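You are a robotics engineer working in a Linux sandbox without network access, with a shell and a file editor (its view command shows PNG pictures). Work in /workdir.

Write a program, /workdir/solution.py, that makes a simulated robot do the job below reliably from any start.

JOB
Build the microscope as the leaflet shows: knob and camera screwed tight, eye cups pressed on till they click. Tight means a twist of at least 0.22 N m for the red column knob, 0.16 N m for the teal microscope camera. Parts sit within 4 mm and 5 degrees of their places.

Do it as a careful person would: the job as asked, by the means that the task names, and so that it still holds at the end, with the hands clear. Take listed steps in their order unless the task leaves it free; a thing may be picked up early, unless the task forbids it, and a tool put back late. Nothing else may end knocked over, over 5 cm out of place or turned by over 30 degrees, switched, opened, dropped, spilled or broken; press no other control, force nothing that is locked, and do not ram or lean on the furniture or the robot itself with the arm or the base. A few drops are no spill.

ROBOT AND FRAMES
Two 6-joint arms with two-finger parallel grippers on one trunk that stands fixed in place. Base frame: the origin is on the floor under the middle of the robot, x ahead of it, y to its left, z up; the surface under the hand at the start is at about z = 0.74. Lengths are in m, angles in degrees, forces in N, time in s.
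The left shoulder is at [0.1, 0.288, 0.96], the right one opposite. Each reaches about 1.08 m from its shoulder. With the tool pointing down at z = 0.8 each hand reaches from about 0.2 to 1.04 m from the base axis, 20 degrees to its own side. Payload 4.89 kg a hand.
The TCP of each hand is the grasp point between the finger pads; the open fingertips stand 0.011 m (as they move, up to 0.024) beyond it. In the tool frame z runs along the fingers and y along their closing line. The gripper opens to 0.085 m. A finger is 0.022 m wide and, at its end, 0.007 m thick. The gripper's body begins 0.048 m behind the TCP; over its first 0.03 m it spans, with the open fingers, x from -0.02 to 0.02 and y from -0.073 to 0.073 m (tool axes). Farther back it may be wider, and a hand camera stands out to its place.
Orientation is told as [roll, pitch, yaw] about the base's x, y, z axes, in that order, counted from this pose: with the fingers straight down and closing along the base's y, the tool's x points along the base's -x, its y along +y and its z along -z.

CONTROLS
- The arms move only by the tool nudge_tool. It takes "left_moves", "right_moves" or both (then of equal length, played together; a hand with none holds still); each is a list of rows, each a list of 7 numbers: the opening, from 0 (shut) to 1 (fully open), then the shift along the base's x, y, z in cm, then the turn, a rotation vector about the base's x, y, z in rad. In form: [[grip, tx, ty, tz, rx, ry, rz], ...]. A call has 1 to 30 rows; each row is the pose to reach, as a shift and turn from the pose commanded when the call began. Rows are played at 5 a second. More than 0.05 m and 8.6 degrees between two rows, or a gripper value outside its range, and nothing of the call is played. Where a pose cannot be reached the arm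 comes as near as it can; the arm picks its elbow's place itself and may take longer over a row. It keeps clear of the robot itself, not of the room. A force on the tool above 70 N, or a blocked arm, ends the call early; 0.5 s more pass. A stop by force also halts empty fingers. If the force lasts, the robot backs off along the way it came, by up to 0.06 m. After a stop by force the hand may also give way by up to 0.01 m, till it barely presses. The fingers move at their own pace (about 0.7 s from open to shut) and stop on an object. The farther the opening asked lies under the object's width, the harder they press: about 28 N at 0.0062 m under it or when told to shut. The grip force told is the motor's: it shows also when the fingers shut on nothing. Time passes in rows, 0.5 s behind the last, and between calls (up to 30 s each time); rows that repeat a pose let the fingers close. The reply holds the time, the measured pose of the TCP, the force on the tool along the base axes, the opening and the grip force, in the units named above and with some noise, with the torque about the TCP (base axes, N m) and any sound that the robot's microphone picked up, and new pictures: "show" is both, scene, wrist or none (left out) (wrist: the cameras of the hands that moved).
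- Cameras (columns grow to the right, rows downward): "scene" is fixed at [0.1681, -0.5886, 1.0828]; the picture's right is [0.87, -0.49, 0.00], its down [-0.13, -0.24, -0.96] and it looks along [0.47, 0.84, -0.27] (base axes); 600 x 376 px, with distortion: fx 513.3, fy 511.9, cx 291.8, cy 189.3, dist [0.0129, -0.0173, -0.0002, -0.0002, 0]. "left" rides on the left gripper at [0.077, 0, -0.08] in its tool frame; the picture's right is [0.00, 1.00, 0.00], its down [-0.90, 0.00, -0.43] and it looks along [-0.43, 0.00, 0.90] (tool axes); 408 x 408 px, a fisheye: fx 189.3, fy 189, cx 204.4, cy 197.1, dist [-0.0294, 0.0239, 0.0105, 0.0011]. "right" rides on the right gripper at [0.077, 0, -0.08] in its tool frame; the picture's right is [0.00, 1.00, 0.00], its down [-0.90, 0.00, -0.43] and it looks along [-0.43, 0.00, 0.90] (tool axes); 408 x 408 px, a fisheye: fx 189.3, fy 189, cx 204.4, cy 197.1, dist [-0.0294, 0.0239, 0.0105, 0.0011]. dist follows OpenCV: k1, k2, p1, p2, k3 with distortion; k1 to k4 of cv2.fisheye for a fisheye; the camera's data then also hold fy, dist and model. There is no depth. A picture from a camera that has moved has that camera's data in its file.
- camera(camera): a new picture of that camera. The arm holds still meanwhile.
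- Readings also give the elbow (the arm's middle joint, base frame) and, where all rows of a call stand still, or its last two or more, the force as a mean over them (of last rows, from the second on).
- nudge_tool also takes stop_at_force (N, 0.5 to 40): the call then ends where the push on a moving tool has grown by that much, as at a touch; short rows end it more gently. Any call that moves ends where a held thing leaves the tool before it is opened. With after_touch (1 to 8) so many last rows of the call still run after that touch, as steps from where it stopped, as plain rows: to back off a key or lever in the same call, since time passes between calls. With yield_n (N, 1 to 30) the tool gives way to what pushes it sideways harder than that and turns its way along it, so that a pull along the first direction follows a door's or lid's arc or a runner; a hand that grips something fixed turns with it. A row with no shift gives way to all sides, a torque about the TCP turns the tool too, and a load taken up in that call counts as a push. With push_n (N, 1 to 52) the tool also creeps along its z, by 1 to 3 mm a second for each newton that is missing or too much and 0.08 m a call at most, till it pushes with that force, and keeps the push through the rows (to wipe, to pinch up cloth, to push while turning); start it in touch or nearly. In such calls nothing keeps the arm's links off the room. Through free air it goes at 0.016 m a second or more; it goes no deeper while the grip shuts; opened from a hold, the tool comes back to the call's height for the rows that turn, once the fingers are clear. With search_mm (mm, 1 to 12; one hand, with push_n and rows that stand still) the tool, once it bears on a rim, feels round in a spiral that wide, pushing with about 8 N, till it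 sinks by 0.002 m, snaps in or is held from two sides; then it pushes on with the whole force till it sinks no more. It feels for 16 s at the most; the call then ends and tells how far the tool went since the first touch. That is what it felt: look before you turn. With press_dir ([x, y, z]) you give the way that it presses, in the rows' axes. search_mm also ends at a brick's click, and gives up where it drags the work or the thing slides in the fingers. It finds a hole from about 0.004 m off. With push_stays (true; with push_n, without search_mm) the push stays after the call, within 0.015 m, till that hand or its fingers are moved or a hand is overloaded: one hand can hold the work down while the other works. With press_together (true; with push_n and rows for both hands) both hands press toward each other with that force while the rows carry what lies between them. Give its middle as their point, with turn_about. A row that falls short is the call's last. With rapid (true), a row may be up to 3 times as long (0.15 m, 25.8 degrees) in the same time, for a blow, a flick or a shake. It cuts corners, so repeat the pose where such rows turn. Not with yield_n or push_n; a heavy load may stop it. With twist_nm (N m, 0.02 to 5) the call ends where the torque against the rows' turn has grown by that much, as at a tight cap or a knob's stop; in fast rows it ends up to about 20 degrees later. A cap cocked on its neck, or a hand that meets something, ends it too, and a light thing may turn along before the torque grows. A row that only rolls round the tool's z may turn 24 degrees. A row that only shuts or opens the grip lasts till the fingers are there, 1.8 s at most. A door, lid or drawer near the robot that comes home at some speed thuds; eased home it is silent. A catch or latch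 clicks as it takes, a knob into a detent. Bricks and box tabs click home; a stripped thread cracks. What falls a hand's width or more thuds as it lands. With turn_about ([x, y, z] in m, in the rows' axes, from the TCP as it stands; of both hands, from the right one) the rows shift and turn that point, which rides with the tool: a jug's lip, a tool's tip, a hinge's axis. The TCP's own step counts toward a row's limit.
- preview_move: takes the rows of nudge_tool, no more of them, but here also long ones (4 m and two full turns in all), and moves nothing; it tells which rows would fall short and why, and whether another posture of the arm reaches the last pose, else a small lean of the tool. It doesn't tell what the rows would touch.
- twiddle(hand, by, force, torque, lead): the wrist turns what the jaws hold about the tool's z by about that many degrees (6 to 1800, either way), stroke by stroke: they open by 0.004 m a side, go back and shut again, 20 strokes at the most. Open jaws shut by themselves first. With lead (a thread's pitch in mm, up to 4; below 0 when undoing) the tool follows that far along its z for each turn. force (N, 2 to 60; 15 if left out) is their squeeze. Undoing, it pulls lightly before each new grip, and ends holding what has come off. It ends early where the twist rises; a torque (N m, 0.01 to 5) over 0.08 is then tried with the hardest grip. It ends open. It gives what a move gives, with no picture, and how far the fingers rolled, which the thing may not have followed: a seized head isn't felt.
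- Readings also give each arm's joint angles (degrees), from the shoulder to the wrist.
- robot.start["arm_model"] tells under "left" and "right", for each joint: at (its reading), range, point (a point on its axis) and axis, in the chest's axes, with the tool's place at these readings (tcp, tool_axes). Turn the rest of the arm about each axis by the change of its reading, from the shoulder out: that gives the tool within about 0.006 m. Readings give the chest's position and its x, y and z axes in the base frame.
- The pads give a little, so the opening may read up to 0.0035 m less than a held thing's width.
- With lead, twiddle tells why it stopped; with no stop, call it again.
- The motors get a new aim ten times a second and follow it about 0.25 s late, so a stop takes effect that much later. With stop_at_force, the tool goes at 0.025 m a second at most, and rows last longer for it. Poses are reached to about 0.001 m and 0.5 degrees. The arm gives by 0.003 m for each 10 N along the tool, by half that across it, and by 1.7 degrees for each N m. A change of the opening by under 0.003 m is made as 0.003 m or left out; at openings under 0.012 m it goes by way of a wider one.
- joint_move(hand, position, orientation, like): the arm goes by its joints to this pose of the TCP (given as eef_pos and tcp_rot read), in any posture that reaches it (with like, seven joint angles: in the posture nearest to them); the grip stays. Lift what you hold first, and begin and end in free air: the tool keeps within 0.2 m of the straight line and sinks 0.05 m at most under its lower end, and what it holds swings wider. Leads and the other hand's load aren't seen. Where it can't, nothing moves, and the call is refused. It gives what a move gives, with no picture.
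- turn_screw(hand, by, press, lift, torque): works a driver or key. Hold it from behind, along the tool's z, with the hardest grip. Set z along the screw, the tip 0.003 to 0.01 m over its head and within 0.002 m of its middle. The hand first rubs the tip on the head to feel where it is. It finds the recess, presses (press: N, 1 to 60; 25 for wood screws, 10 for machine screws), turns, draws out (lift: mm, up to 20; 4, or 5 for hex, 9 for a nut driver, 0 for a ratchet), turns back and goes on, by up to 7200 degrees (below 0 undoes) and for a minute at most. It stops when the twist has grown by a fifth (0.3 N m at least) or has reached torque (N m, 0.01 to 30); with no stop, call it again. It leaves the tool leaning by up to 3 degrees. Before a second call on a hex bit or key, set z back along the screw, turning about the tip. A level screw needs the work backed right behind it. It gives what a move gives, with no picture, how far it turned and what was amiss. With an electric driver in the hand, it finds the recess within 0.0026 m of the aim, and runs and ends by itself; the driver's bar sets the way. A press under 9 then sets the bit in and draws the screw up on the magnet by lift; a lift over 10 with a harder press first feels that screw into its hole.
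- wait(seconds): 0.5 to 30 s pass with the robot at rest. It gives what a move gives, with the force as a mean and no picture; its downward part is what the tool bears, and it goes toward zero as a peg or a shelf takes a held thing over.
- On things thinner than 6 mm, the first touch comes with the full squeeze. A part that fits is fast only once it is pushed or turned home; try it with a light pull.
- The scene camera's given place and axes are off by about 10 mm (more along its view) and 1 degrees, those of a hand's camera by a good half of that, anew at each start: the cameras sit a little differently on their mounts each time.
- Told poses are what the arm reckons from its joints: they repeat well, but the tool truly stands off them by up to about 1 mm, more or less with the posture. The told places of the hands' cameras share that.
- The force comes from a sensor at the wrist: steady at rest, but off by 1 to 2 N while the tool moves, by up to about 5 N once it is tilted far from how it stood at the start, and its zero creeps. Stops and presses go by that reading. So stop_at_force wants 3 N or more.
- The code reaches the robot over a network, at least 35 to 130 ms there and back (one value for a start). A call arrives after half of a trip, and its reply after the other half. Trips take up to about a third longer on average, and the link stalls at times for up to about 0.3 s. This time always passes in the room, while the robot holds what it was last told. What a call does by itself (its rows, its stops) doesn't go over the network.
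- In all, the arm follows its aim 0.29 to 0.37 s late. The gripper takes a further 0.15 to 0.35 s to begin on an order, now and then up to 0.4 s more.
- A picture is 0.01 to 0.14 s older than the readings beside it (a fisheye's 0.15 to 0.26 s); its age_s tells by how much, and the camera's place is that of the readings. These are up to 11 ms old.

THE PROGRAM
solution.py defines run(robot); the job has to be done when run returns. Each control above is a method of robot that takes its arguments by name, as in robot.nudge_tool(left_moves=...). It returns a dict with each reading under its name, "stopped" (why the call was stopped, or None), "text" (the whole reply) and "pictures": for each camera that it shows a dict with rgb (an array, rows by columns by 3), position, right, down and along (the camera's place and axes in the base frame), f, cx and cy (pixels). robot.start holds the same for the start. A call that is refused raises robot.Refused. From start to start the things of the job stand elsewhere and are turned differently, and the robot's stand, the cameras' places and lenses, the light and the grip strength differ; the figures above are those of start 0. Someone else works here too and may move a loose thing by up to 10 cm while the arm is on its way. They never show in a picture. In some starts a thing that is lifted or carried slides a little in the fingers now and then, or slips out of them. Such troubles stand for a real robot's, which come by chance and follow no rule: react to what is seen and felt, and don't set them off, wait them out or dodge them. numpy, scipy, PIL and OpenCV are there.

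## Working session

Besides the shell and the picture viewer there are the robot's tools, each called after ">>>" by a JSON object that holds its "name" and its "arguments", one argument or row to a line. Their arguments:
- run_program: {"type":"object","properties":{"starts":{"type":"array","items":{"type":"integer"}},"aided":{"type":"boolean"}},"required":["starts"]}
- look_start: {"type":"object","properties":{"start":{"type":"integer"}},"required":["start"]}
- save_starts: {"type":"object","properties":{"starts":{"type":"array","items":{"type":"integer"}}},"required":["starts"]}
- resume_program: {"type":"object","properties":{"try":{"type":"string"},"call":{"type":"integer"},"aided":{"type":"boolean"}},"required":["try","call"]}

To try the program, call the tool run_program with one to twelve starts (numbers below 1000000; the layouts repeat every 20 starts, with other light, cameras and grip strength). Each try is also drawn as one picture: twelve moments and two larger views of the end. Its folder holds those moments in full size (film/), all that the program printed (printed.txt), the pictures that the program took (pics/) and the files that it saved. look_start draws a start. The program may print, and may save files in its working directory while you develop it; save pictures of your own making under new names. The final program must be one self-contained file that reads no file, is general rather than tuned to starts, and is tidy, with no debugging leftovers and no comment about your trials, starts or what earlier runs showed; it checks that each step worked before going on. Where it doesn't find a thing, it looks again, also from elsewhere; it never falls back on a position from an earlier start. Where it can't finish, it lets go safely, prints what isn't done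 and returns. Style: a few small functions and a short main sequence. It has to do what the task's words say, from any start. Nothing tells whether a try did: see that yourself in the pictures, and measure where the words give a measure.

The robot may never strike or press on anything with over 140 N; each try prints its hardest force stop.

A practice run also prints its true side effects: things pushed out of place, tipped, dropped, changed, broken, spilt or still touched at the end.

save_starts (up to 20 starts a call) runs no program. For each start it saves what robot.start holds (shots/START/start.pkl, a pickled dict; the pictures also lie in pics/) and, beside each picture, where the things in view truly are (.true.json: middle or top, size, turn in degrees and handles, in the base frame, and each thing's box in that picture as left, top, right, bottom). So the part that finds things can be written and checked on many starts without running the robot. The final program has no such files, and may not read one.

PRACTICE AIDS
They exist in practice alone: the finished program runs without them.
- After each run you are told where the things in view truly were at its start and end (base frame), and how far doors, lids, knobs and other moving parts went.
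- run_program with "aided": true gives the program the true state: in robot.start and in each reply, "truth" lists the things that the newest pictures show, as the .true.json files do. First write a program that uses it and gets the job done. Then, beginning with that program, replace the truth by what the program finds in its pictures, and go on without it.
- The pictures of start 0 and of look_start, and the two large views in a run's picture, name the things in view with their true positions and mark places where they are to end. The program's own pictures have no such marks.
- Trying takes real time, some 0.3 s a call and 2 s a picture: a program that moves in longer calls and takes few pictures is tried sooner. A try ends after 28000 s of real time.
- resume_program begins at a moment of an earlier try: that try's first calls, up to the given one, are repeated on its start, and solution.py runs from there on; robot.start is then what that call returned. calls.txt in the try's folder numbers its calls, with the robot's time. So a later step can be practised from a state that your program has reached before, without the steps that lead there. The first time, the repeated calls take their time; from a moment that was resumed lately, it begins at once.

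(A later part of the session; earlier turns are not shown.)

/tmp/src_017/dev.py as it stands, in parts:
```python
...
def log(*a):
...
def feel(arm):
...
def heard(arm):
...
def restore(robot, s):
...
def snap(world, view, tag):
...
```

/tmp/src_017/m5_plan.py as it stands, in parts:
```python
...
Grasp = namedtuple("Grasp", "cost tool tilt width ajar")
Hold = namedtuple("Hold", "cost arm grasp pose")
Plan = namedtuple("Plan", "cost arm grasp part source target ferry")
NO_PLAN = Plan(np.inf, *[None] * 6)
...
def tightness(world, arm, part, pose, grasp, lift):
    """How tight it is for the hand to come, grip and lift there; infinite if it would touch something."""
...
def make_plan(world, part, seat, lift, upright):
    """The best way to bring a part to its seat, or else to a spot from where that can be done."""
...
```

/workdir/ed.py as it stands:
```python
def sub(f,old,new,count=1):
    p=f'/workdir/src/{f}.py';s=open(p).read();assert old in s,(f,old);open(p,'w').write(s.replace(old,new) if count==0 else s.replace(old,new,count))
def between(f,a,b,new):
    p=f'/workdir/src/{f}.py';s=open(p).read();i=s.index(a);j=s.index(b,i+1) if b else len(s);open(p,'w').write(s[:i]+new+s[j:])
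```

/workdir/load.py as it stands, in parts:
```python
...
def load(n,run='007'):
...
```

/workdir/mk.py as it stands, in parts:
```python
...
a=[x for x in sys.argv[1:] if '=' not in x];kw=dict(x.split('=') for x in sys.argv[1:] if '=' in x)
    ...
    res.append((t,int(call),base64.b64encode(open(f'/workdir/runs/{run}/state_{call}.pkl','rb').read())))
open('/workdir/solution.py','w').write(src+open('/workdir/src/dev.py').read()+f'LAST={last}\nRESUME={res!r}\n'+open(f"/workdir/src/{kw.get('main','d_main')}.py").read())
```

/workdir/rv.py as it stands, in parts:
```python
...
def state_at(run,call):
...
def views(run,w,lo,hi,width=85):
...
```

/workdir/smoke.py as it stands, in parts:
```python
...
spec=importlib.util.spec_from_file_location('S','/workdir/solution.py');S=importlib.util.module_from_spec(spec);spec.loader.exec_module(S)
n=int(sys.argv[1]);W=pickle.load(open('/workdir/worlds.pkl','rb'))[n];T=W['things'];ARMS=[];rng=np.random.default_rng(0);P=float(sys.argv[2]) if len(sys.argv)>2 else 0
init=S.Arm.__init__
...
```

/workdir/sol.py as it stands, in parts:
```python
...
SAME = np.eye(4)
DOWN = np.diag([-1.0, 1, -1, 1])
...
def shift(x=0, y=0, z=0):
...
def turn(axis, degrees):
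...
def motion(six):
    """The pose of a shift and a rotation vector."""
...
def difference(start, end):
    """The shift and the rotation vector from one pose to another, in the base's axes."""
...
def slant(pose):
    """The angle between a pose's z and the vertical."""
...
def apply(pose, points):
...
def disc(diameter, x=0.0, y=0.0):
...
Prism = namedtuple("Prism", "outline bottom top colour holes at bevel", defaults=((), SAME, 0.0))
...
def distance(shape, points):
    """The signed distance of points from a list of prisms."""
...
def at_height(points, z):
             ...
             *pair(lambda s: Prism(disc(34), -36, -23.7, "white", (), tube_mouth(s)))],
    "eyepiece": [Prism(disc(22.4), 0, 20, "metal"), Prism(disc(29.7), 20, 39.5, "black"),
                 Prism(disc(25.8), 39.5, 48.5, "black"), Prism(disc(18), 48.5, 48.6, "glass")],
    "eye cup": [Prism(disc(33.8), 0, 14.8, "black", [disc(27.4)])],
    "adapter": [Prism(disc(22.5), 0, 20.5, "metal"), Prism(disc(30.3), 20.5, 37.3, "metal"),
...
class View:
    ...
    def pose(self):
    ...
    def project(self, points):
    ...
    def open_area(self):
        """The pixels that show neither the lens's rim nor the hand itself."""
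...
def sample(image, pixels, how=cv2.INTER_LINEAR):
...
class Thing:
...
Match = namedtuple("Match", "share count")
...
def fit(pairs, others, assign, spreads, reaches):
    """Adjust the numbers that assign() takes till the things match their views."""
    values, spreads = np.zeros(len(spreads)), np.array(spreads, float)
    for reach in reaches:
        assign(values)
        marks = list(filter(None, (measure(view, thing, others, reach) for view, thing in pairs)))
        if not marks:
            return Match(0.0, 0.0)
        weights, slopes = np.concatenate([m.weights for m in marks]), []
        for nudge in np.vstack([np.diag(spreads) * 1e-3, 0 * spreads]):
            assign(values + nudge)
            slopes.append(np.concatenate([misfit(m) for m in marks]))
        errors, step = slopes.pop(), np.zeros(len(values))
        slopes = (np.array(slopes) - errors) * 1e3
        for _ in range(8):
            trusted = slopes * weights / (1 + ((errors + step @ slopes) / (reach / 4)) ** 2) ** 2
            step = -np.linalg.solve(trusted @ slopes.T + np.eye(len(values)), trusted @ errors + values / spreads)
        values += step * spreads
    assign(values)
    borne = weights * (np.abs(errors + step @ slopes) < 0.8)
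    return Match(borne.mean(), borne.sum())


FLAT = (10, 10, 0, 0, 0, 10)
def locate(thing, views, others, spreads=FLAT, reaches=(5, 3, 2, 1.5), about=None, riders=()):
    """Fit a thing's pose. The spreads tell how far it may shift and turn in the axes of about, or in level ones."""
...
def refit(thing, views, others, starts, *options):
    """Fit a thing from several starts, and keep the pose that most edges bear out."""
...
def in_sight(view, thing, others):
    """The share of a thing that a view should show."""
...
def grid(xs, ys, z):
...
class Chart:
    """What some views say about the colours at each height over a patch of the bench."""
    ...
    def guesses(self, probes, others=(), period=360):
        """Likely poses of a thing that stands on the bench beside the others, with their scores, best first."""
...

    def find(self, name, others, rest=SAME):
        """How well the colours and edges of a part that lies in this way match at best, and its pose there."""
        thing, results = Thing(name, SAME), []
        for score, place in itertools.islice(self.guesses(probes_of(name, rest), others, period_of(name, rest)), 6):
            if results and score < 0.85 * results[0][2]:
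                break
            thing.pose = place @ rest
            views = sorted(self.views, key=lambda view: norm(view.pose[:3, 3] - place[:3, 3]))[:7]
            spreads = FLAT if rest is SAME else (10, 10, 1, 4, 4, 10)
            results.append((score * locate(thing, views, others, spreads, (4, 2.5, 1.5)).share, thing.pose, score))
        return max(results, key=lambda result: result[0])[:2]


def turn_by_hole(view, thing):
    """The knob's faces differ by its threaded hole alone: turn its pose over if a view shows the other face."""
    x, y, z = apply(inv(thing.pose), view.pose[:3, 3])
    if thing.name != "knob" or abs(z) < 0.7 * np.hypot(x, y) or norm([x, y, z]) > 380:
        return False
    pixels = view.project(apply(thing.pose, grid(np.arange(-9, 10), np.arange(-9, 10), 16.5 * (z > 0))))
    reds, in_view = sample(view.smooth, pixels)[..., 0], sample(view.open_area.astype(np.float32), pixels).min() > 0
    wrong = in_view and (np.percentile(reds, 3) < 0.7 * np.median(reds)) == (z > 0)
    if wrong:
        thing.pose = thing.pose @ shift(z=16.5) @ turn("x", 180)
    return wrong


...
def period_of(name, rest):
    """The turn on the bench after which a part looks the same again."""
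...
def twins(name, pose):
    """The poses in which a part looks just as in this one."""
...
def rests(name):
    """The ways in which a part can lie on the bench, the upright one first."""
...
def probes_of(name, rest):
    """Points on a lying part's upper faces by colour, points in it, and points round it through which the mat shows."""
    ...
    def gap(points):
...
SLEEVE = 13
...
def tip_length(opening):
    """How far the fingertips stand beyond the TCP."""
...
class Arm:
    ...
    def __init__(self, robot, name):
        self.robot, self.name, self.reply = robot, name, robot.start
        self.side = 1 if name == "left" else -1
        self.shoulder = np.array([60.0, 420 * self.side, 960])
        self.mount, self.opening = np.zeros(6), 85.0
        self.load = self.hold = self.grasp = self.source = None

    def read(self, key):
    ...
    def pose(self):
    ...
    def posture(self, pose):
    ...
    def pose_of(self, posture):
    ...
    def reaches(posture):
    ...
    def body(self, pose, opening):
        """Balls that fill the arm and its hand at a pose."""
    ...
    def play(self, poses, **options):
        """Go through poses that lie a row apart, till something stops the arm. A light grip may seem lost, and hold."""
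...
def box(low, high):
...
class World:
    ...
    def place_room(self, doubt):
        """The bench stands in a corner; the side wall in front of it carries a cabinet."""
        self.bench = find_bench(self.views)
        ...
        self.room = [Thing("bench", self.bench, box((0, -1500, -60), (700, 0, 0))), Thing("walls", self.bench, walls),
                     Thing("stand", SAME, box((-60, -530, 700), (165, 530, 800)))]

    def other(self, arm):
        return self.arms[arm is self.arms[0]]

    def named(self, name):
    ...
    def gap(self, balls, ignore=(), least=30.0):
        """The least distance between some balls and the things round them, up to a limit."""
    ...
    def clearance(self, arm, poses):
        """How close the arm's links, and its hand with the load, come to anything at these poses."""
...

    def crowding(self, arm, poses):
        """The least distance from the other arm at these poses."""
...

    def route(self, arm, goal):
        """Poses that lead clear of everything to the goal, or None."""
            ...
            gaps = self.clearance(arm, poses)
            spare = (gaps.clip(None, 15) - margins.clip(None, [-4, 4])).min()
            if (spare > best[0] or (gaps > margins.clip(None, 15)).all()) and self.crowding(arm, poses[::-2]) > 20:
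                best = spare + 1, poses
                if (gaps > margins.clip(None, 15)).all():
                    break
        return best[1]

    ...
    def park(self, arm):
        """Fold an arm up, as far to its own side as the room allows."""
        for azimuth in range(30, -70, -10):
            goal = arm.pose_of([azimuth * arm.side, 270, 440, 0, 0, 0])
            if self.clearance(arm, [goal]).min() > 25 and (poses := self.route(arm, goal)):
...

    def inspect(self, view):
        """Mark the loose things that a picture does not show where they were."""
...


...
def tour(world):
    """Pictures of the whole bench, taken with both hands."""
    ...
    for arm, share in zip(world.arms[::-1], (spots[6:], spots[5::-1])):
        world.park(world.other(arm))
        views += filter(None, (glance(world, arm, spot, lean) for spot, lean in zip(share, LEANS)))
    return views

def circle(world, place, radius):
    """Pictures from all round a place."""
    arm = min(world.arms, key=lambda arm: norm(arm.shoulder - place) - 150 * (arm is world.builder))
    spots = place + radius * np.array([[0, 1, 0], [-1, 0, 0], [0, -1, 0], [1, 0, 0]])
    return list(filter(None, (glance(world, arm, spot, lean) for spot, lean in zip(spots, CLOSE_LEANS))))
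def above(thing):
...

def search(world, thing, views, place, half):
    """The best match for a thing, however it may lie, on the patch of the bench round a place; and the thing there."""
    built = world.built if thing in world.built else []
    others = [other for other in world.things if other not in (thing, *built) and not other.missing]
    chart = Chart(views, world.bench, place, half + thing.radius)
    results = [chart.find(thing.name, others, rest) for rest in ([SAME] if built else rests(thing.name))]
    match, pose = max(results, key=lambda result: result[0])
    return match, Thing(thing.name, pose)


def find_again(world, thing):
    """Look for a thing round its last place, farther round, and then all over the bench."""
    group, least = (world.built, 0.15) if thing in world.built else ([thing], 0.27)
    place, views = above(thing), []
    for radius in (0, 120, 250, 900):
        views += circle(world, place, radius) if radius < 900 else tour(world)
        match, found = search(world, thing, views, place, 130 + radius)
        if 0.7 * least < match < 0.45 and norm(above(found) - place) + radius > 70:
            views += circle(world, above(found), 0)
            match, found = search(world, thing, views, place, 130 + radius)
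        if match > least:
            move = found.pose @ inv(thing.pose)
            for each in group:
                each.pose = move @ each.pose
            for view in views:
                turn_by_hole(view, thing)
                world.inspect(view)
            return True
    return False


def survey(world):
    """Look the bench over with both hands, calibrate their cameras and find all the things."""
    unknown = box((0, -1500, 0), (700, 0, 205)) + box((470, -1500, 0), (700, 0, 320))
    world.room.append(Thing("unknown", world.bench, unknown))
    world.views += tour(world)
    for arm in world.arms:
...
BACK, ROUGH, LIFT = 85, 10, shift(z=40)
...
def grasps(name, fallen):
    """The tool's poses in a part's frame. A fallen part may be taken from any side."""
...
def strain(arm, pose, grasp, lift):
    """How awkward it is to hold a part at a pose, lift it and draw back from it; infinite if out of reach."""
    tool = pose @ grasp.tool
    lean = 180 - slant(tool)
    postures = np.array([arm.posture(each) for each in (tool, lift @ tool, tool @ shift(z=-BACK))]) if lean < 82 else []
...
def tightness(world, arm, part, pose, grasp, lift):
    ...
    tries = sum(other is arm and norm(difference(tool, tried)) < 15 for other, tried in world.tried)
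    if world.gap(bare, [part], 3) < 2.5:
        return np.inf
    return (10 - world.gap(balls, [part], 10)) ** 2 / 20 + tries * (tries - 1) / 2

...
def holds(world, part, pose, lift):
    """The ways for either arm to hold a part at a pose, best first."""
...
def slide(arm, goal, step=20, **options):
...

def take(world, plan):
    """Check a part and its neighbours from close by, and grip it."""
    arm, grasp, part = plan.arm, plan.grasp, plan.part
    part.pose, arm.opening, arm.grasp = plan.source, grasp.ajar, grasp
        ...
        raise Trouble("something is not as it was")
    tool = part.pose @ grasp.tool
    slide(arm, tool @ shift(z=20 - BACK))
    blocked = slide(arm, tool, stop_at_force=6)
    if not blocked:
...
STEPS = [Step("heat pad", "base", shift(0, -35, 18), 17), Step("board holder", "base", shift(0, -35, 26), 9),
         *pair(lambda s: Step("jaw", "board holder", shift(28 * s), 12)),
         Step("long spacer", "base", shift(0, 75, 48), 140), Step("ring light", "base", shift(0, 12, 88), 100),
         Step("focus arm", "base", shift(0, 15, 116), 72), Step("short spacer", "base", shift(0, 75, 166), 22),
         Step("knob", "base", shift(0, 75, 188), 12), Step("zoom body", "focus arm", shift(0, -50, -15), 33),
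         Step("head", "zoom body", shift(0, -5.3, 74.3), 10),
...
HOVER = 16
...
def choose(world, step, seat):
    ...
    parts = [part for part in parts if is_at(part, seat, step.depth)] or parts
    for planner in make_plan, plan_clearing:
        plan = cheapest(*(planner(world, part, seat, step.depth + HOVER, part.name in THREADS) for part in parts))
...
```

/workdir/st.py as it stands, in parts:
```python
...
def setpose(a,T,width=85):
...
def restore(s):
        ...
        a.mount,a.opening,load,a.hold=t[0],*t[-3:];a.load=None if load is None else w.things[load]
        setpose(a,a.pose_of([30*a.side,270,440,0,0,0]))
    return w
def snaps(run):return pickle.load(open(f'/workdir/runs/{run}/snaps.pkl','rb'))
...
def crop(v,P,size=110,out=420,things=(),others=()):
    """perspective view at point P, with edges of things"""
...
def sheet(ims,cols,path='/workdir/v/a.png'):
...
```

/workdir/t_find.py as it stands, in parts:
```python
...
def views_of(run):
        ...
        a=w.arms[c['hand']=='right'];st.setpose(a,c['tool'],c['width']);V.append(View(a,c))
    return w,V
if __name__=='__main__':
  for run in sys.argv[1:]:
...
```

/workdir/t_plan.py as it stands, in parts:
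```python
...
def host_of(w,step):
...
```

View /workdir/v/a.png

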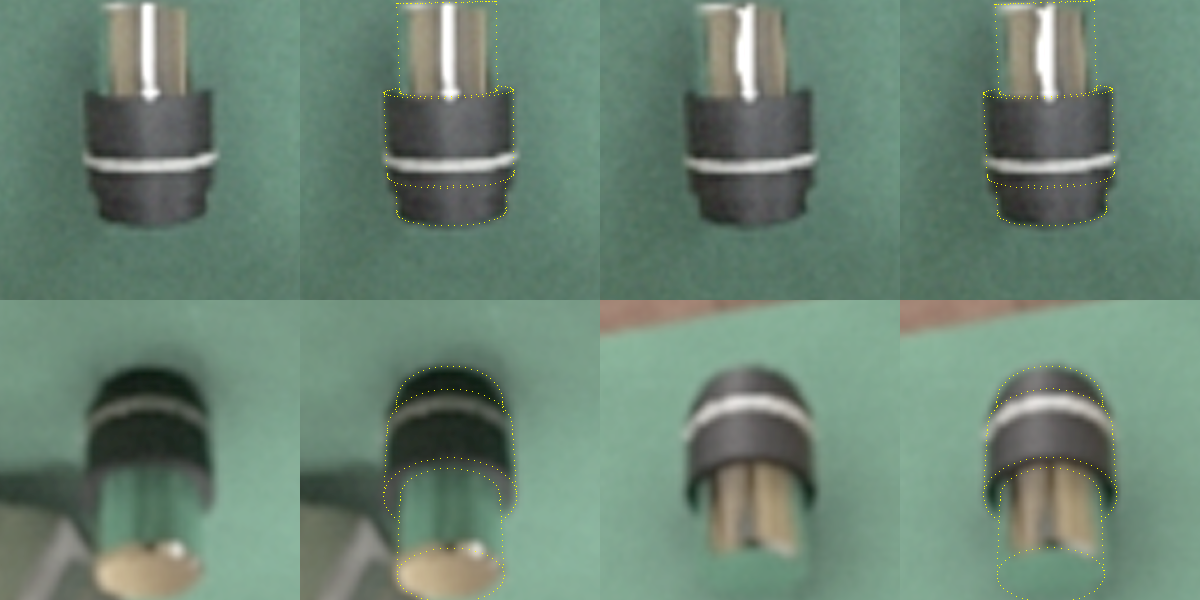

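```bash
cd /workdir && export OMP_NUM_THREADS=1 OPENBLAS_NUM_THREADS=1; cat > t.py <<'E'
from rv import *
from t_find import views_of
ims=[]
for run in '016_start116','016_start109':
    w,V=views_of(run)
    cells=grid(np.arange(700,-50,-2.),np.arange(40,-1300,-2.),0);P=apply(w.bench,cells);tot=0;W=1e-9
    for v in V:
        px=v.project(P);wt=sample(v.open_area.astype(np.float32),px)*(300/norm(P-v.pose[:3,3],axis=2))**10
        tot=tot+wt[...,None]*sample(v.rgb,px);W=W+wt
    im=(tot/W[...,None]).astype(np.uint8)
    for x in range(0,700,100):cv2.putText(im,str(x),(0,(700-x)//2),0,.4,(255,255,0))
    for y in range(0,-1300,-100):cv2.putText(im,str(y),((40-y)//2-15,370),0,.35,(255,255,0))
    ims.append(im)
st.sheet(ims,1)
W=pickle.load(open('worlds.pkl','rb'));A=[]
for n in (W if isinstance(W,dict) else range(len(W))):
    w=st.restore(W[n]);A+=[apply(inv(w.bench),apply(t.pose,t.points.mean(0))) for t in w.things[2:]]
A=np.array(A);print(A.min(0),A.max(0))
E
python t.py
```

```text
[  19.   -884.34    4.  ] [538.   -44.39  47.25]
```

View /workdir/v/a.png

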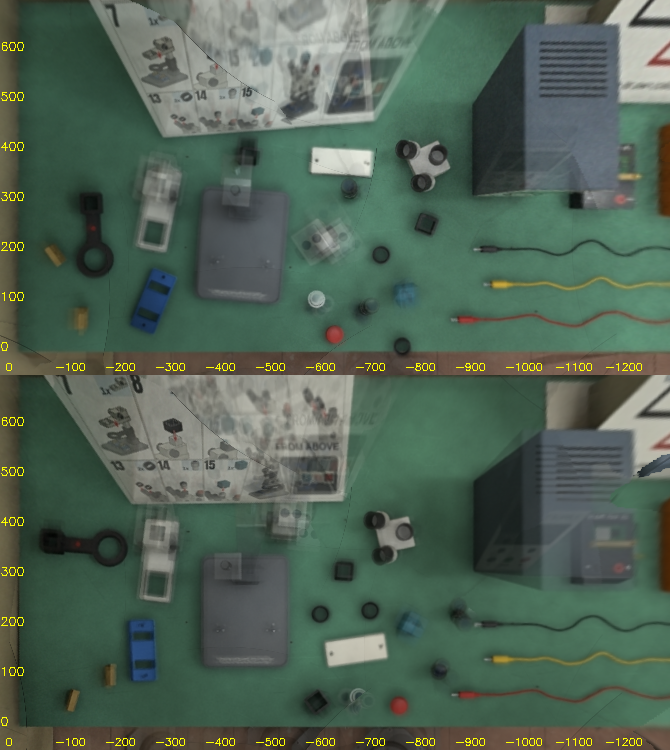

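```bash
cd /workdir && export OMP_NUM_THREADS=1 OPENBLAS_NUM_THREADS=1; cat > t.py <<'E'
from rv import *
run='017_start116';w=state_at(run,193);V=views(run,w,194,273);print(len(V),difference(SAME,w.bench),w.things[1].pose[:3,3])
th=w.named('adapter')[0];others=[t for t in w.things if t is not th];ims=[]
for P in [1140.5,-256,740],[604,135,759]:
    P=np.array(P,float);C=Chart(V,w.bench,P,40)
    vs=sorted(V,key=lambda view: norm(view.pose[:3, 3] - P))[:7]
    for rest in rests(th.name):
        for score,place in itertools.islice(C.guesses(probes_of(th.name,rest),others,period_of(th.name,rest)),2):
            t=Thing(th.name,place@rest);m=locate(t,vs,others,(10,10,1,4,4,10),(4,2.5,1.5));print(f'{score:.2f}*{m.share:.2f}({m.count:.0f})',apply(t.pose,np.array([0,0,21])).round(),t.pose[:3,2].round(1))
    print([(round(norm(v.pose[:3,3]-P)),round(in_sight(v,t,others),1)) for v in vs])
    ims+=[st.crop(v,P,130,240) for v in vs[:5]]
st.sheet(ims,5)
E
python t.py
```

```text
36 [548. 740. 740.   0.   0.   0.] [ 944. -216.  740.]
0.46*0.75(6) [1145. -258.  761.] [-0. -0.  1.]
0.43*0.00(0) [1119. -257.  761.] [0. 0. 1.]
0.53*0.00(0) [1144. -272.  755.] [ 1. -0.  0.]
0.51*0.00(0) [1148. -271.  755.] [-1.  -0.3  0. ]
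0.61*0.54(11) [1141. -251.  762.] [ 0.  0. -1.]
0.54*0.48(9) [1120. -235.  762.] [-0.  0. -1.]
[(500, np.float64(0.1)), (560, np.float64(0.0)), (566, np.float64(0.0)), (582, np.float64(0.0)), (587, np.float64(0.0)), (593, np.float64(0.0)), (601, np.float64(0.0))]
0.37*0.29(198) [605. 133. 761.] [-0.  0.  1.]
0.17*0.14(92) [615. 156. 761.] [0. 0. 1.]
0.65*0.28(196) [610. 139. 755.] [-0.6 -0.8 -0. ]
0.58*0.19(128) [607. 133. 754.] [ 0.5  0.9 -0. ]
0.66*0.26(154) [602. 131. 762.] [-0. -0. -1.]
0.32*0.12(74) [618. 152. 762.] [-0.   0.1 -1. ]
[(278, np.float64(1.0)), (286, np.float64(1.0)), (286, np.float64(1.0)), (292, np.float64(1.0)), (293, np.float64(1.0)), (293, np.float64(1.0)), (294, np.float64(1.0))]
```

View /workdir/v/a.png

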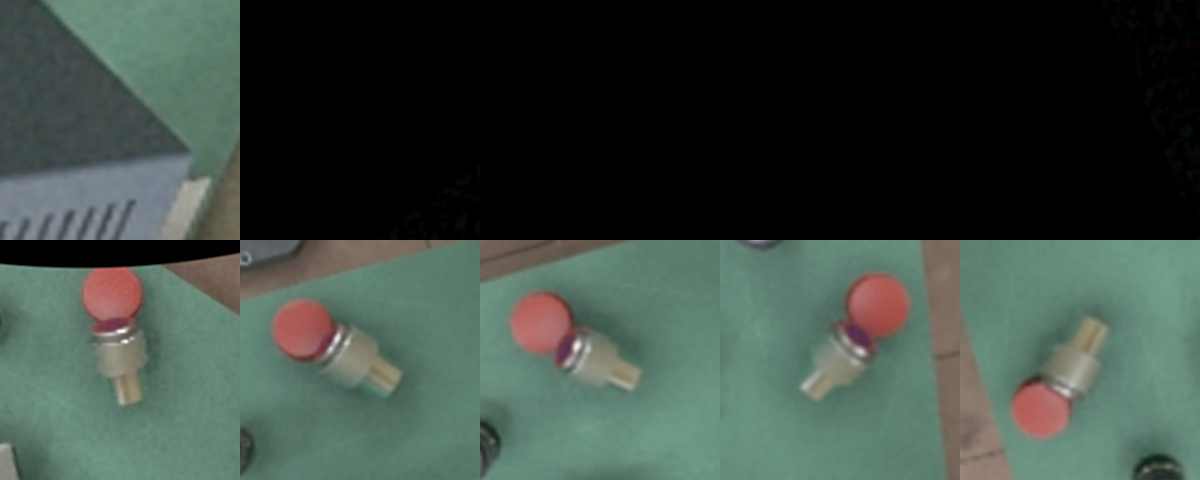

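```bash
cd /workdir && export OMP_NUM_THREADS=1 OPENBLAS_NUM_THREADS=1; python - <<'E'
from ed import *
sub('m1b_parts','''Prism(disc(29.7), 20, 39.5, "black"),
                 Prism(disc(25.8)''','''Prism(disc(29.7), 20, 39.5, "black"),
                 Prism(disc(30), 33.7, 35.9, "metal"), Prism(disc(25.8)''')
sub('m1b_parts',''' 39.5, 48.5, "black"), Prism(disc(18), 48.5''',''' 39.5, 48.5, "black"),
                 Prism(disc(18), 48.5''')
sub('m2b_fit','return Match(borne.mean(), borne.sum())','return Match(borne.sum() / (len(borne) + 10), borne.sum())')
between('m2c_find','    def find(self','def turn_by_hole','''    def find(self, name, others, rest=SAME):
        """How well the colours and edges of a part that lies in this way match at best, and its pose there."""
        thing, results = Thing(name, SAME), []
        for score, place in itertools.islice(self.guesses(probes_of(name, rest), others, period_of(name, rest)), 6):
            if results and score < 0.85 * results[0][2]:
                break
            thing.pose = place @ rest
            views = sorted(self.views, key=lambda view: norm(view.pose[:3, 3] - place[:3, 3]))[:7]
            match = locate(thing, views, others, FLAT if rest is SAME else (10, 10, 1, 4, 4, 10), (4, 2.5, 1.5))
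            results.append((score * match.share * match.count / (match.count + 8), thing.pose, score))
        return max(results, key=lambda result: result[0])[:2]


''')
# berths
sub('m4_world','''box((-60, -530, 700), (165, 530, 800)))]
''','''box((-60, -530, 700), (165, 530, 800)))]
        for arm in self.arms:
            folded = [arm.pose_of([azimuth * arm.side, 270, 440, 0, 0, 0]) for azimuth in range(30, -70, -10)]
            arm.berth = max(folded, key=lambda pose: min(25, *self.clearance(arm, [pose])))
''')
between('m4_world','    def crowding','    def route','''    def crowding(self, arm, poses, their_pose):
        """The least distance from the other arm at these poses."""
        mine, theirs = np.vstack([arm.body(pose, 85) for pose in poses]), self.other(arm).body(their_pose, 85)
        theirs, mine = theirs[theirs[:, 3] > 10], mine[mine[:, 3] > 10]
        return (norm(mine[:, None, :3] - theirs[:, :3], axis=2) - mine[:, None, 3] - theirs[:, 3]).min()

''')
sub('m4_world','''            if (spare > best[0] or (gaps > margins.clip(None, 15)).all()) and self.crowding(arm, poses[::-2]) > 20:
                best = spare + 1, poses
                if (gaps > margins.clip(None, 15)).all():
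                    break
''','''            roomy = (gaps > margins.clip(None, 15)).all()
            if (roomy or spare > best[0]) and self.crowding(arm, poses[::-2], self.other(arm).pose) > 20:
                best = spare + 1, poses
                if roomy:
                    break
''')
between('m4_world','        for azimuth in range(30, -70, -10):\n            goal','    def inspect','''        if norm(difference(arm.pose, arm.berth)) > 10:
            arm.play(self.route(arm, arm.berth))

''')
sub('m4_world','''    spots = place + radius *''','''    world.park(world.other(arm))
    spots = place + radius *''')
sub('m3_arm','self.load = self.hold = self.grasp = self.source = None','self.load = self.hold = self.grasp = self.source = self.berth = None')
sub('m5_plan','''    if world.gap(bare, [part], 3) < 2.5:
        return np.inf
''','''    if world.gap(bare, [part], 3) < 2.5 or world.crowding(arm, [lift @ tool, back], world.other(arm).berth) < 25:
        return np.inf
''')
sub('m5_plan','''    tool = pose @ grasp.tool
    if world.gap(hand_at''','''    tool, back = pose @ grasp.tool, pose @ grasp.tool @ shift(z=-BACK)
    if world.gap(hand_at''')
for f in 'src/dev.py','st.py':
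    s=open(f).read()
    s=s.replace("    return w\ndef snap","    for a in w.arms: a.berth = max([a.pose_of([z * a.side, 270, 440, 0, 0, 0]) for z in range(30, -70, -10)], key=lambda p: min(25, w.gap(a.body(p, 85))))\n    return w\ndef snap");open(f,'w').write(s)
E
python mk.py 17; python t_find.py 016_start102 016_start115 016_start116 017_start109;python t_why.py 19 heat; cat t_plan.py; python - <<'E'
import st,pickle
from sol import *
W=pickle.load(open('worlds.pkl','rb'));w=st.restore(W[19])
print(difference(SAME,w.bench))
for t in w.things:print(t.name,difference(SAME,t.pose)[[0,1,5]].round(),end='; ')
E
```

```text
016_start102 base 43|heat 77|focu 59|ring 63|zoom 52|head 35|boar 69|knob 68|came 55|jaw 65|jaw 52|long 54|eyep 42|eyep 39|shor 50|adap 46|eye  37|eye  37 12
016_start115 base 40|heat 70|focu 54|ring 52|zoom 44|head 21|boar 64|knob 76|came 39|jaw 55|jaw 49|long 49|eyep 31|eyep 29 !!3/-0|shor 43|adap 40|eye  34|eye  32 12
016_start116 base 44|heat 66|focu 58|ring 58|zoom 60|head 40|boar 69|knob 74|came 51|jaw 51|jaw 43|long 50|eyep 46|eyep 40|shor 59|adap 43|eye  43|eye  32 !!186/-0 12
017_start109 base 41|heat 84|focu 59|ring 61|zoom 59|head 40|boar 67|knob 77|came 54|jaw 61|jaw 60|long 58|eyep 46|eyep 42|shor 54|adap 51|eye  43|eye  42 12
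366 MB
[ 538. -704.    0.] -75.00000000000001 [496. 692. 740.   0.   0.   0.] 49
import st,pickle,time,sys
from sol import *
W=pickle.load(open('worlds.pkl','rb'))
def host_of(w,step):
    hosts=[t for t in w.built if t.name==step.host];return hosts[sum(t.name==step.part for t in w.built)%len(hosts)]
if __name__=='__main__':
  for n in map(int,sys.argv[1:]):
    w=st.restore(W[n]);out=[];t=time.time()
    for step in STEPS:
        k=step.part;T=host_of(w,step).pose@step.seat
        c=[p for p in w.named(k) if p not in w.built]
        if not c:
            p=Thing(k,T);w.things.append(p);w.built.append(p);continue
        o=k[:5];show=0
        for i in range(3):
            pl=cheapest(*(make_plan(w,p,T,step.depth+HOVER,k in THREADS) for p in c));show|=pl.cost>(6 if 'long' in k else 2.9)
            o+=f' {"F"*pl.ferry}{pl.arm.name[0]}{pl.cost:.1f}/{pl.grasp.tilt}/{pl.grasp.width:.0f}' if pl.arm else ' ####'
            p=pl.part or c[0]
            if not pl.ferry:break
            p.pose=pl.target
        if show:out.append(o)
        p.pose=T;w.built.append(p)
    print(n,' | '.join(out),round(time.time()-t),flush=True)
[496. 692. 740.   0.   0.   0.]
leaflet [1024.  334.  -81.]; power supply [ 894. -264.  -90.]; base [766. 245. -94.]; heat pad [1034.  -12.  -75.]; board holder [578. 390. 116.]; jaw [631. 547.  36.]; jaw [623. 279.  -8.]; long spacer [540. 224. -45.]; ring light [810. 550. -21.]; focus arm [737. 393. -89.]; short spacer [ 639. -102.  -83.]; zoom body [ 690.   59. -111.]; head [811. -58.  85.]; eyepiece [ 825. -169.   61.]; eyepiece [ 695. -100.   63.]; adapter [603. 215. -18.]; knob [608. 134.  -7.]; eye cup [833.  45.  47.]; 
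```

```bash
cd /workdir && export OMP_NUM_THREADS=1 OPENBLAS_NUM_THREADS=1; ls shots | tr '\n' ' '; grep -h -o '{[^{}]*heat[^{}]*}' -r shots/19 2>/dev/null | head -2; cat > t.py <<'E'
import st,pickle
from sol import *
W=pickle.load(open('worlds.pkl','rb'));w=st.restore(W[19]);p=w.named('heat pad')[0];out=[]
for a in w.arms:
  for x,y in itertools.product((-52,-30,0,30,52),(-18,0,18)):
    for psi,tau in itertools.product(range(-70,80,10),range(20,70,5)):
        tool=shift(*apply(p.pose,np.array([x,y,8.+3])))@turn('z',psi)@turn('y',-tau)@turn('z',90)@DOWN@shift(z=-tip_length(0))
        po=a.posture(tool)
        if a.reaches(po):
            B=a.body(tool,0);B=B-np.outer(B[:,3]>45,[0,0,0,SLEEVE]);g=w.gap(B[B[:,3]>8],[p],30)
            out.append((round(g,1),a.name,x,y,psi,tau,po.round(),round(np.hypot(*po[1:3]))))
for o in sorted(out,key=lambda o:-o[0])[:25]:print(*o)
print(len(out))
E
python t.py
```

```text
0 1 10 11 118 12 13 138 14 15 158 16 17 178 18 19 198 2 218 3 38 4 5 58 6 7 78 8 9 98 {"name": "white heat pad", "centre": [1.034, -0.012, 0.744], "size": [0.12, 0.05, 0.008], "yaw": -75.0, "tilt": 0, "foot_top_z": [0.74, 0.748], "box": [372, 224, 408, 250]}
{"name": "white heat pad", "centre": [1.034, -0.012, 0.744], "size": [0.12, 0.05, 0.008], "yaw": -75.0, "tilt": 0, "foot_top_z": [0.74, 0.748], "box": [243, 278, 279, 296]}
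19.0 left -52 -18 20 40 [-21. 805. -59. -32.  25. 124.] 808
19.0 left -30 -18 10 40 [-21. 803. -64. -36.  19. 114.] 806
17.5 left -52 -18 10 40 [-19. 788. -64. -36.  18. 113.] 791
14.8 left -52 -18 10 45 [-20. 780. -86. -41.  21. 112.] 785
14.8 left -52 -18 20 45 [-22. 799. -81. -37.  28. 122.] 803
14.8 left -52 0 10 45 [-19. 793. -86. -41.  20. 112.] 798
14.8 left -30 -18 0 45 [-19. 780. -89. -43.  13. 104.] 785
14.8 left -30 -18 10 45 [-21. 795. -86. -41.  22. 113.] 800
14.8 left 0 -18 0 45 [-21. 800. -89. -43.  15. 105.] 805
14.8 right -52 -18 0 45 [ 22. 797. -89. -43. -16.  74.] 802
14.8 right -30 -18 0 40 [ 20. 801. -67. -38. -13.  74.] 804
14.8 right -30 -18 0 45 [ 21. 791. -89. -43. -15.  75.] 796
14.8 right 0 -18 -10 45 [ 21. 800. -86. -41. -21.  67.] 804
10.5 left -52 -18 20 50 [ -22.  794. -104.  -41.   31.  120.] 801
10.5 left -52 18 10 50 [ -19.  800. -110.  -46.   22.  110.] 808
10.5 right 0 -18 -10 50 [  21.  793. -109.  -46.  -23.   69.] 801
10.2 left -52 -18 10 35 [-19. 799. -43. -32.  16. 114.] 800
9.8 left -52 0 10 40 [-19. 802. -64. -36.  18. 113.] 804
9.8 right -30 -18 0 50 [  21.  784. -112.  -48.  -16.   76.] 792
9.6 left 0 -18 0 50 [ -21.  793. -112.  -48.   16.  104.] 801
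9.3 left -30 -18 0 40 [-19. 789. -67. -38.  12. 105.] 792
8.8 right -52 0 10 45 [ 20. 803. -91. -45.  -7.  83.] 808
8.3 left -52 0 10 50 [ -20.  787. -110.  -46.   22.  110.] 794
8.0 left 0 -18 -10 45 [-19. 789. -91. -45.   6.  96.] 794
7.9 right 52 -18 30 30 [ 10. 804. -26. -28.  10. 108.] 804
843
```

```bash
cd /workdir && export OMP_NUM_THREADS=1 OPENBLAS_NUM_THREADS=1; python - <<'E'
s=open('st.py').read()
s=s.replace("        setpose(a,a.pose_of([30*a.side,270,440,0,0,0]))\n","        a.berth=max([a.pose_of([z*a.side,270,440,0,0,0]) for z in range(30,-70,-10)],key=lambda p:min(25,w.gap(a.body(p,85))));setpose(a,a.berth)\n")
open('st.py','w').write(s)
E
cat > t.py <<'E'
from rv import *
import time
run='017_start116';w=state_at(run,52);p=w.named('long spacer')[0];print(p.pose.round(2),difference(SAME,w.built[0].pose),difference(SAME,w.things[0].pose))
print(len(holds(w,p,p.pose,LIFT)))
out=[]
for a in w.arms:
  for g in grasps(p.name,True):
    for P in twins(p.name,p.pose):
        if strain(a,P,g,LIFT)<np.inf:
            tool=P@g.tool;B=np.vstack([a.body(t,g.ajar) for t in (tool,tool@shift(z=-BACK),LIFT@tool)]);n=len(B)//3;B[B[:,3]>45,3]-=SLEEVE
            d=min(((D:=distance(t.shape,apply(inv(t.pose),B[:,:3]))-B[:,3]).min(),t.name,int(D.argmin()%n),int(D.argmin()//n),B[D.argmin(),3]) for t in w.things+w.room if t is not p)
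            out.append((round(d[0],1),*d[1:],a.name,g.tilt,g.width,a.posture(tool).round()))
for o in sorted(out,key=lambda o:-o[0])[:6]:print(*o)
E
python t.py
```

```text
[[  0.01  -0.99  -0.12 896.45]
 [  0.    -0.12   0.99 258.74]
 [ -1.    -0.01   0.   758.07]
 [  0.     0.     0.     1.  ]] [757.19 297.05 740.    -0.    -0.   -94.72] [1085.    252.    740.      0.      0.    -86.84]
0
-3.8 base 52 0 7.0 left -120 36 [ -9. 779.  36.   9.  29. 108.]
-3.8 base 77 0 7.0 left 120 36 [ -9. 779.  36.   9.  29. -72.]
-7.2 base 41 0 11.0 left -105 36 [ -5. 754.  59.   3.  15. 102.]
-7.2 base 98 0 11.0 left 105 36 [ -5. 754.  59.   3.  15. -78.]
-8.0 base 57 0 11.0 left -40 36 [ 14. 700. -20.   8. -49.  79.]
-8.4 base 41 0 11.0 left -105 36 [ -5. 754.  52.   3.  15. 102.]
```

```bash
cd /workdir && export OMP_NUM_THREADS=1 OPENBLAS_NUM_THREADS=1; python - <<'E'
from ed import *
between('m2c_find','    def find(self','def turn_by_hole','''    def find(self, name, others, rest=SAME, leaning=False):
        """How well the colours and edges of a part that lies in this way match at best, and its pose there."""
        thing, results = Thing(name, SAME), []
        leans = [motion([0, 0, 6, x, y, 0]) for x, y in ((20, 0), (-20, 0), (0, 20), (0, -20))] if leaning else [SAME]
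        spreads = (8, 8, 8, 12, 12, 12) if leaning else FLAT if rest is SAME else (10, 10, 1, 4, 4, 10)
        for score, place in itertools.islice(self.guesses(probes_of(name, rest), others, period_of(name, rest)), 6):
            if results and score < 0.85 * results[0][2]:
                break
            views = sorted(self.views, key=lambda view: norm(view.pose[:3, 3] - place[:3, 3]))[:7]
            match = refit(thing, views, others, [place @ lean @ rest for lean in leans], spreads, (4, 2.5, 1.5))
            results.append((score * match.share * match.count / (match.count + 8), thing.pose, score))
        return max(results, key=lambda result: result[0])[:2]


''')
E
python mk.py 17; cat > t.py <<'E'
from rv import *
import time
run='017_start116';w=state_at(run,193)
th=w.named('adapter')[0];others=[t for t in w.things if t is not th]
for hi in 202,211:
  V=views(run,w,194,hi);C=Chart(V,w.bench,above(th),160)
  for lean in False,True:
    for rest in rests(th.name):
        t=time.time();m,T=C.find(th.name,others,rest,lean);print(hi,lean,round(m,2),apply(T,np.array([0,0,21])).round(),round(slant(T)),round(time.time()-t))
E
python t.py
```

```text
202 False 0.06 [742. 105. 761.] 0 0
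202 False 0.15 [607. 140. 755.] 91 1
202 False 0.17 [603. 135. 762.] 178 0
202 True 0.04 [740. 129. 760.] 26 1
202 True 0.19 [731. 118. 759.] 106 2
202 True 0.19 [604. 128. 773.] 160 0
211 False 0.09 [607. 131. 761.] 0 1
211 False 0.2 [608. 139. 756.] 89 1
211 False 0.19 [603. 132. 762.] 178 1
211 True 0.08 [558.   0. 766.] 15 2
211 True 0.17 [614. 136. 759.] 75 4
211 True 0.17 [604. 138. 770.] 163 2
```

```bash
cd /workdir && export OMP_NUM_THREADS=1 OPENBLAS_NUM_THREADS=1; cat > t.py <<'E'
from rv import *
run='017_start116';w=state_at(run,193)
th=w.named('adapter')[0];others=[t for t in w.things if t is not th]
V=views(run,w,194,202);P=np.array([604,135,759.])
T=shift(*P)@turn('z',-139)@turn('y',65)@shift(z=-21.5);t=Thing('adapter',T)
ims=[st.crop(v,P,80,240,[t]) for v in V]
m=locate(t,V,others,(8,8,8,12,12,12),(4,2.5,1.5));print(m,apply(t.pose,np.array([0,0,21.5])),slant(t.pose))
ims+=[st.crop(v,P,80,240,[t]) for v in V]
w=state_at('017_start104',76);V=views('017_start104',w,77,85);t=Thing('adapter',motion([448.09,329.27,754.65,70.11,85.35,-103.25]));
w=state_at('017_start104',86);t=w.named('adapter')[0];w=state_at('017_start104',102);t=w.named('adapter')[0]
ims+=[st.crop(v,apply(t.pose,np.array([0,0,21.5])),80,240,[t]) for v in V]
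st.sheet(ims,4)
E
python t.py
```

```text
Match(share=np.float32(0.42190203), count=np.float32(192.38733)) [605.13 134.46 761.11] 65.39103469454987
```

View /workdir/v/a.png

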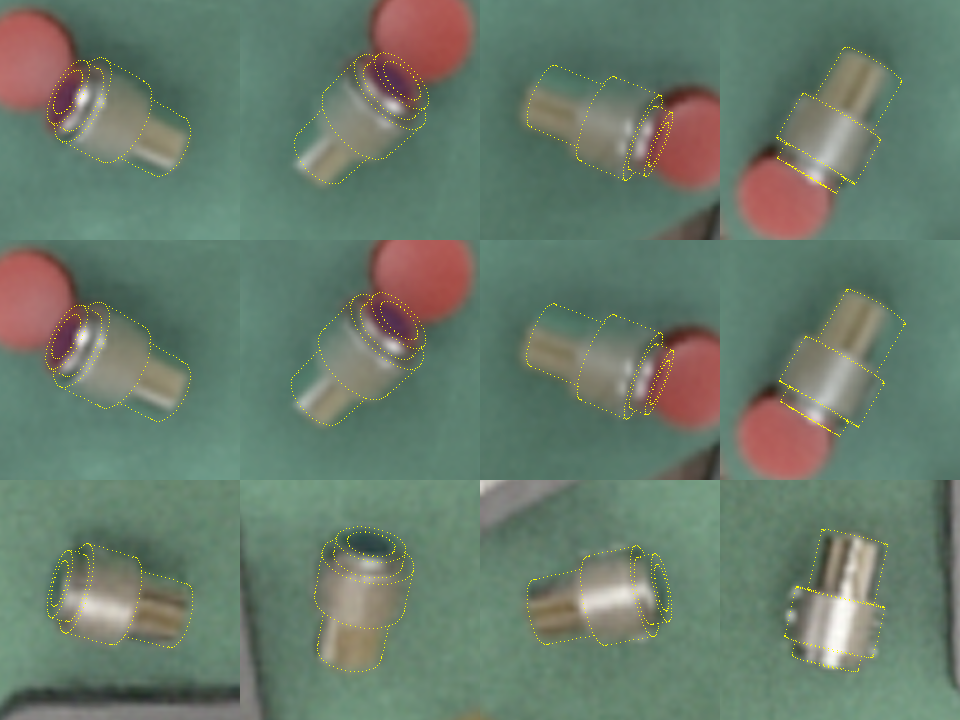

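```bash
cd /workdir && export OMP_NUM_THREADS=1 OPENBLAS_NUM_THREADS=1; python - <<'E'
from ed import *
between('m2c_find','    def find(self','def turn_by_hole','''    def find(self, name, others, rest=SAME, leaning=False):
        """How well the colours and edges of a part that lies in this way match at best, and its pose there."""
        thing, results, starts, spreads = Thing(name, SAME), [], [rest], FLAT if rest is SAME else (10, 10, 1, 4, 4, 10)
        if leaning:
            spreads, middle = (8, 8, 8, 12, 12, 12), shift(z=apply(rest, thing.points)[:, 2].max() / 2)
            draws = np.random.default_rng(0).normal([0, 0, 6, 0, 0, 0], [5, 5, 2, 15, 15, 5], (30, 6))
            starts = [middle @ motion(draw) @ inv(middle) @ rest for draw in draws]
        guesses = self.guesses(probes_of(name, rest), others, period_of(name, rest))
        for score, place in itertools.islice(guesses, 2 if leaning else 6):
            if results and score < 0.85 * results[0][2]:
                break
            views = sorted(self.views, key=lambda view: norm(view.pose[:3, 3] - place[:3, 3]))[:7]
            match = refit(thing, views, others, [place @ start for start in starts], spreads, (4, 2.5, 1.5))
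            results.append((score * match.share * match.count / (match.count + 8), thing.pose, score))
        return max(results, key=lambda result: result[0])[:2]


''')
between('m4_world','def search(','def survey','''def search(world, thing, views, place, half):
    """The best match for a thing, however it may lie or lean, on the bench round a place; and the thing there."""
    built = world.built if thing in world.built else []
    others = [other for other in world.things if other not in (thing, *built) and not other.missing]
    chart = Chart(views, world.bench, place, half + thing.radius)
    results = [(*chart.find(thing.name, others, rest), rest) for rest in ([SAME] if built else rests(thing.name))]
    results.sort(key=lambda result: -result[0])
    if results[0][0] < 0.25 and not built:
        results += [chart.find(thing.name, others, rest, True) for _, _, rest in results[:2]]
    match, pose, *_ = max(results, key=lambda result: result[0])
    log("again", thing.name, np.array([r[0] for r in results]), pose[:3, 3], slant(pose), difference(thing.pose, pose)); [snap(world, v, "again") for v in views[-4:]]  #D
    return match, Thing(thing.name, pose)


def find_again(world, thing):
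    """Look for a thing round its last place, farther round, and then all over the bench."""
    group, scale = (world.built, 0.6) if thing in world.built else ([thing], 1)
    place, views = above(thing), []
    for radius, least in (0, 0.27), (120, 0.24), (250, 0.22), (900, 0.2):
        views += circle(world, place, radius) if radius < 900 else tour(world)
        match, found = search(world, thing, views, place, 130 + radius)
        if 0.17 < match / scale < 0.42 and norm(above(found) - place) + radius > 70:
            views += circle(world, above(found), 0)
            match, found = search(world, thing, views, place, 130 + radius)
        if match / scale > least:
            move = found.pose @ inv(thing.pose)
            for each in group:
                each.pose = move @ each.pose
            for view in views:
                turn_by_hole(view, thing)
                world.inspect(view)
            return True
    return False


''')
s=open('src/m5_plan.py').read()
s+='''

def touches(world, part):
    """The ways for either arm to set its shut fingertips on top of a part, best first."""
    points, found = apply(part.pose, part.points), []
    top = points[points[:, 2] > points[:, 2].max() - 2]
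    spots = 0.25 * top.mean(0) + 0.75 * top[::len(top) // 8 + 1]
    for arm, spot, yaw, tilt in itertools.product(world.arms, spots, range(0, 360, 15), (-45, -30, 0, 30, 45)):
        tip = shift(11 * np.sign(tilt), 0, -tip_length(0))
        grasp = Grasp(0, inv(part.pose) @ shift(*spot) @ turn("z", yaw) @ turn("y", tilt) @ DOWN @ tip, tilt, 0, 0)
        found.append(Hold(burden(world, arm, part, part.pose, grasp) + abs(tilt) / 30, arm, grasp, part.pose))
    return sorted((hold for hold in found if hold.cost < np.inf), key=lambda hold: hold.cost)


def burden(world, arm, part, pose, grasp):
    cost = strain(arm, pose, grasp, LIFT)
    return cost + tightness(world, arm, part, pose, grasp, LIFT) if cost < np.inf else cost


def plan_drag(world, part, *_):
    """A way to draw a part that no hand can grip to a nearer or roomier place."""
    points, ways = apply(part.pose, part.points), []
    for length, angle in itertools.product((70, 100, 130), range(0, 360, 20)):
        way = length * turn("z", angle)[:3, 0]
        gaps = [world.gap(at_height(points + k * way, 0), [part, world.room[0]], 40) for k in np.linspace(0, 1, 8)]
        if min(gaps) > min(gaps[0], 10) - 1 and apply(inv(world.bench), points + way)[:, 0].min() > 25:
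            far = min(norm(arm.shoulder - points.mean(0) - way) for arm in world.arms)
            ways.append((max(far, 850) - gaps[-1], way))
    for (_, way), touch in itertools.product(sorted(ways, key=lambda way: way[0]), touches(world, part)[:40]):
        if all(burden(world, touch.arm, part, shift(*k * way) @ part.pose, touch.grasp) < np.inf for k in (1, 0.7, 0.35)):
            return Plan(touch.cost, touch.arm, touch.grasp, part, part.pose, shift(*way) @ part.pose, True)
    return NO_PLAN
'''
open('src/m5_plan.py','w').write(s)
sub('m6_task','''def take(world, plan):
    """Check a part and its neighbours from close by, and grip it."""
''','''def approach(world, plan):
    """Check a part and its neighbours from close by; tell the tool's pose for the grasp."""
''')
sub('m6_task','''    tool = part.pose @ grasp.tool
    slide(arm, tool @ shift(z=20 - BACK))
    blocked''','''    slide(arm, part.pose @ grasp.tool @ shift(z=20 - BACK))
    return part.pose @ grasp.tool


def drag(world, plan):
    """Draw a part along the bench under the shut fingertips."""
    arm, tool = plan.arm, approach(world, plan)
    slide(arm, shift(z=8) @ tool, stop_at_force=6)
    slide(arm, shift(z=-6) @ tool, 2, stop_at_force=4)
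    log("touch", difference(tool, arm.pose), feel(arm))  #D
    slide(arm, shift(*(plan.target - plan.source)[:3, 3]) @ arm.pose, 6, push_n=7, press_dir=[0, 0, -1])
    log("dragged", difference(tool, arm.pose), feel(arm), heard(arm))  #D
    slide(arm, LIFT @ arm.pose)
    plan.part.pose, plan.part.missing = plan.target, True


def take(world, plan):
    arm, grasp, part, tool = plan.arm, plan.grasp, plan.part, approach(world, plan)
    blocked''')
sub('m6_task','for planner in make_plan, plan_clearing:','for planner in make_plan, plan_clearing, plan_drag:')
sub('m6_task','''    take(world, plan)
    if is_at''','''    if not plan.grasp.width:
        return drag(world, plan)
    take(world, plan)
    if is_at''')
E
python mk.py 17; cat > t.py <<'E'
from rv import *
import time
from t_plan import W,host_of
run='017_start116';w=state_at(run,193)
th=w.named('adapter')[0]
for hi in 202,211:
    V=views(run,w,194,hi);t=time.time();m,T=search(w,th,V,above(th),130);print(hi,round(m,2),apply(T.pose,np.array([0,0,21])).round(),round(slant(T.pose)),round(time.time()-t))
for w,name in (st.restore(W[19]),'heat pad'),(state_at(run,52),'long spacer'):
    p=w.named(name)[0];step=[s for s in STEPS if s.part==name][0];T=host_of(w,step).pose@step.seat
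    for i in range(3):
        t=time.time();pl=plan_drag(w,p)
        if not pl.arm:print('none');break
        tool=pl.source@pl.grasp.tool
        print(pl.cost,pl.arm.name,pl.grasp.tilt,pl.arm.posture(tool),(pl.target-pl.source)[:3,3],apply(inv(p.pose),apply(tool,np.array([11*-np.sign(pl.grasp.tilt),0,tip_length(0)]))),time.time()-t);p.pose=pl.target
        pl=make_plan(w,p,T,step.depth+HOVER,False);print(' ->',pl.cost,pl.ferry)
        if pl.arm:break
E
python t.py
```

```text
202 0.29 [606. 135. 762.] 65 10
211 0.31 [606. 135. 761.] 65 22
4.541414525199359 left 45 [ -19.6   792.27  -84.53  -43.29   13.72 -165.87] [-122.16   44.46    0.  ] [-21.13 -18.71   8.  ] 0.8867616653442383
 -> 14.765353695016078 False
1.3348457118326724 left 0 [  -1.5   742.31   82.17    0.      0.   -148.5 ] [17.36 98.48  0.  ] [-17.83  -2.79   5.  ] 1.9677252769470215
 -> 24.04464102527681 True
```

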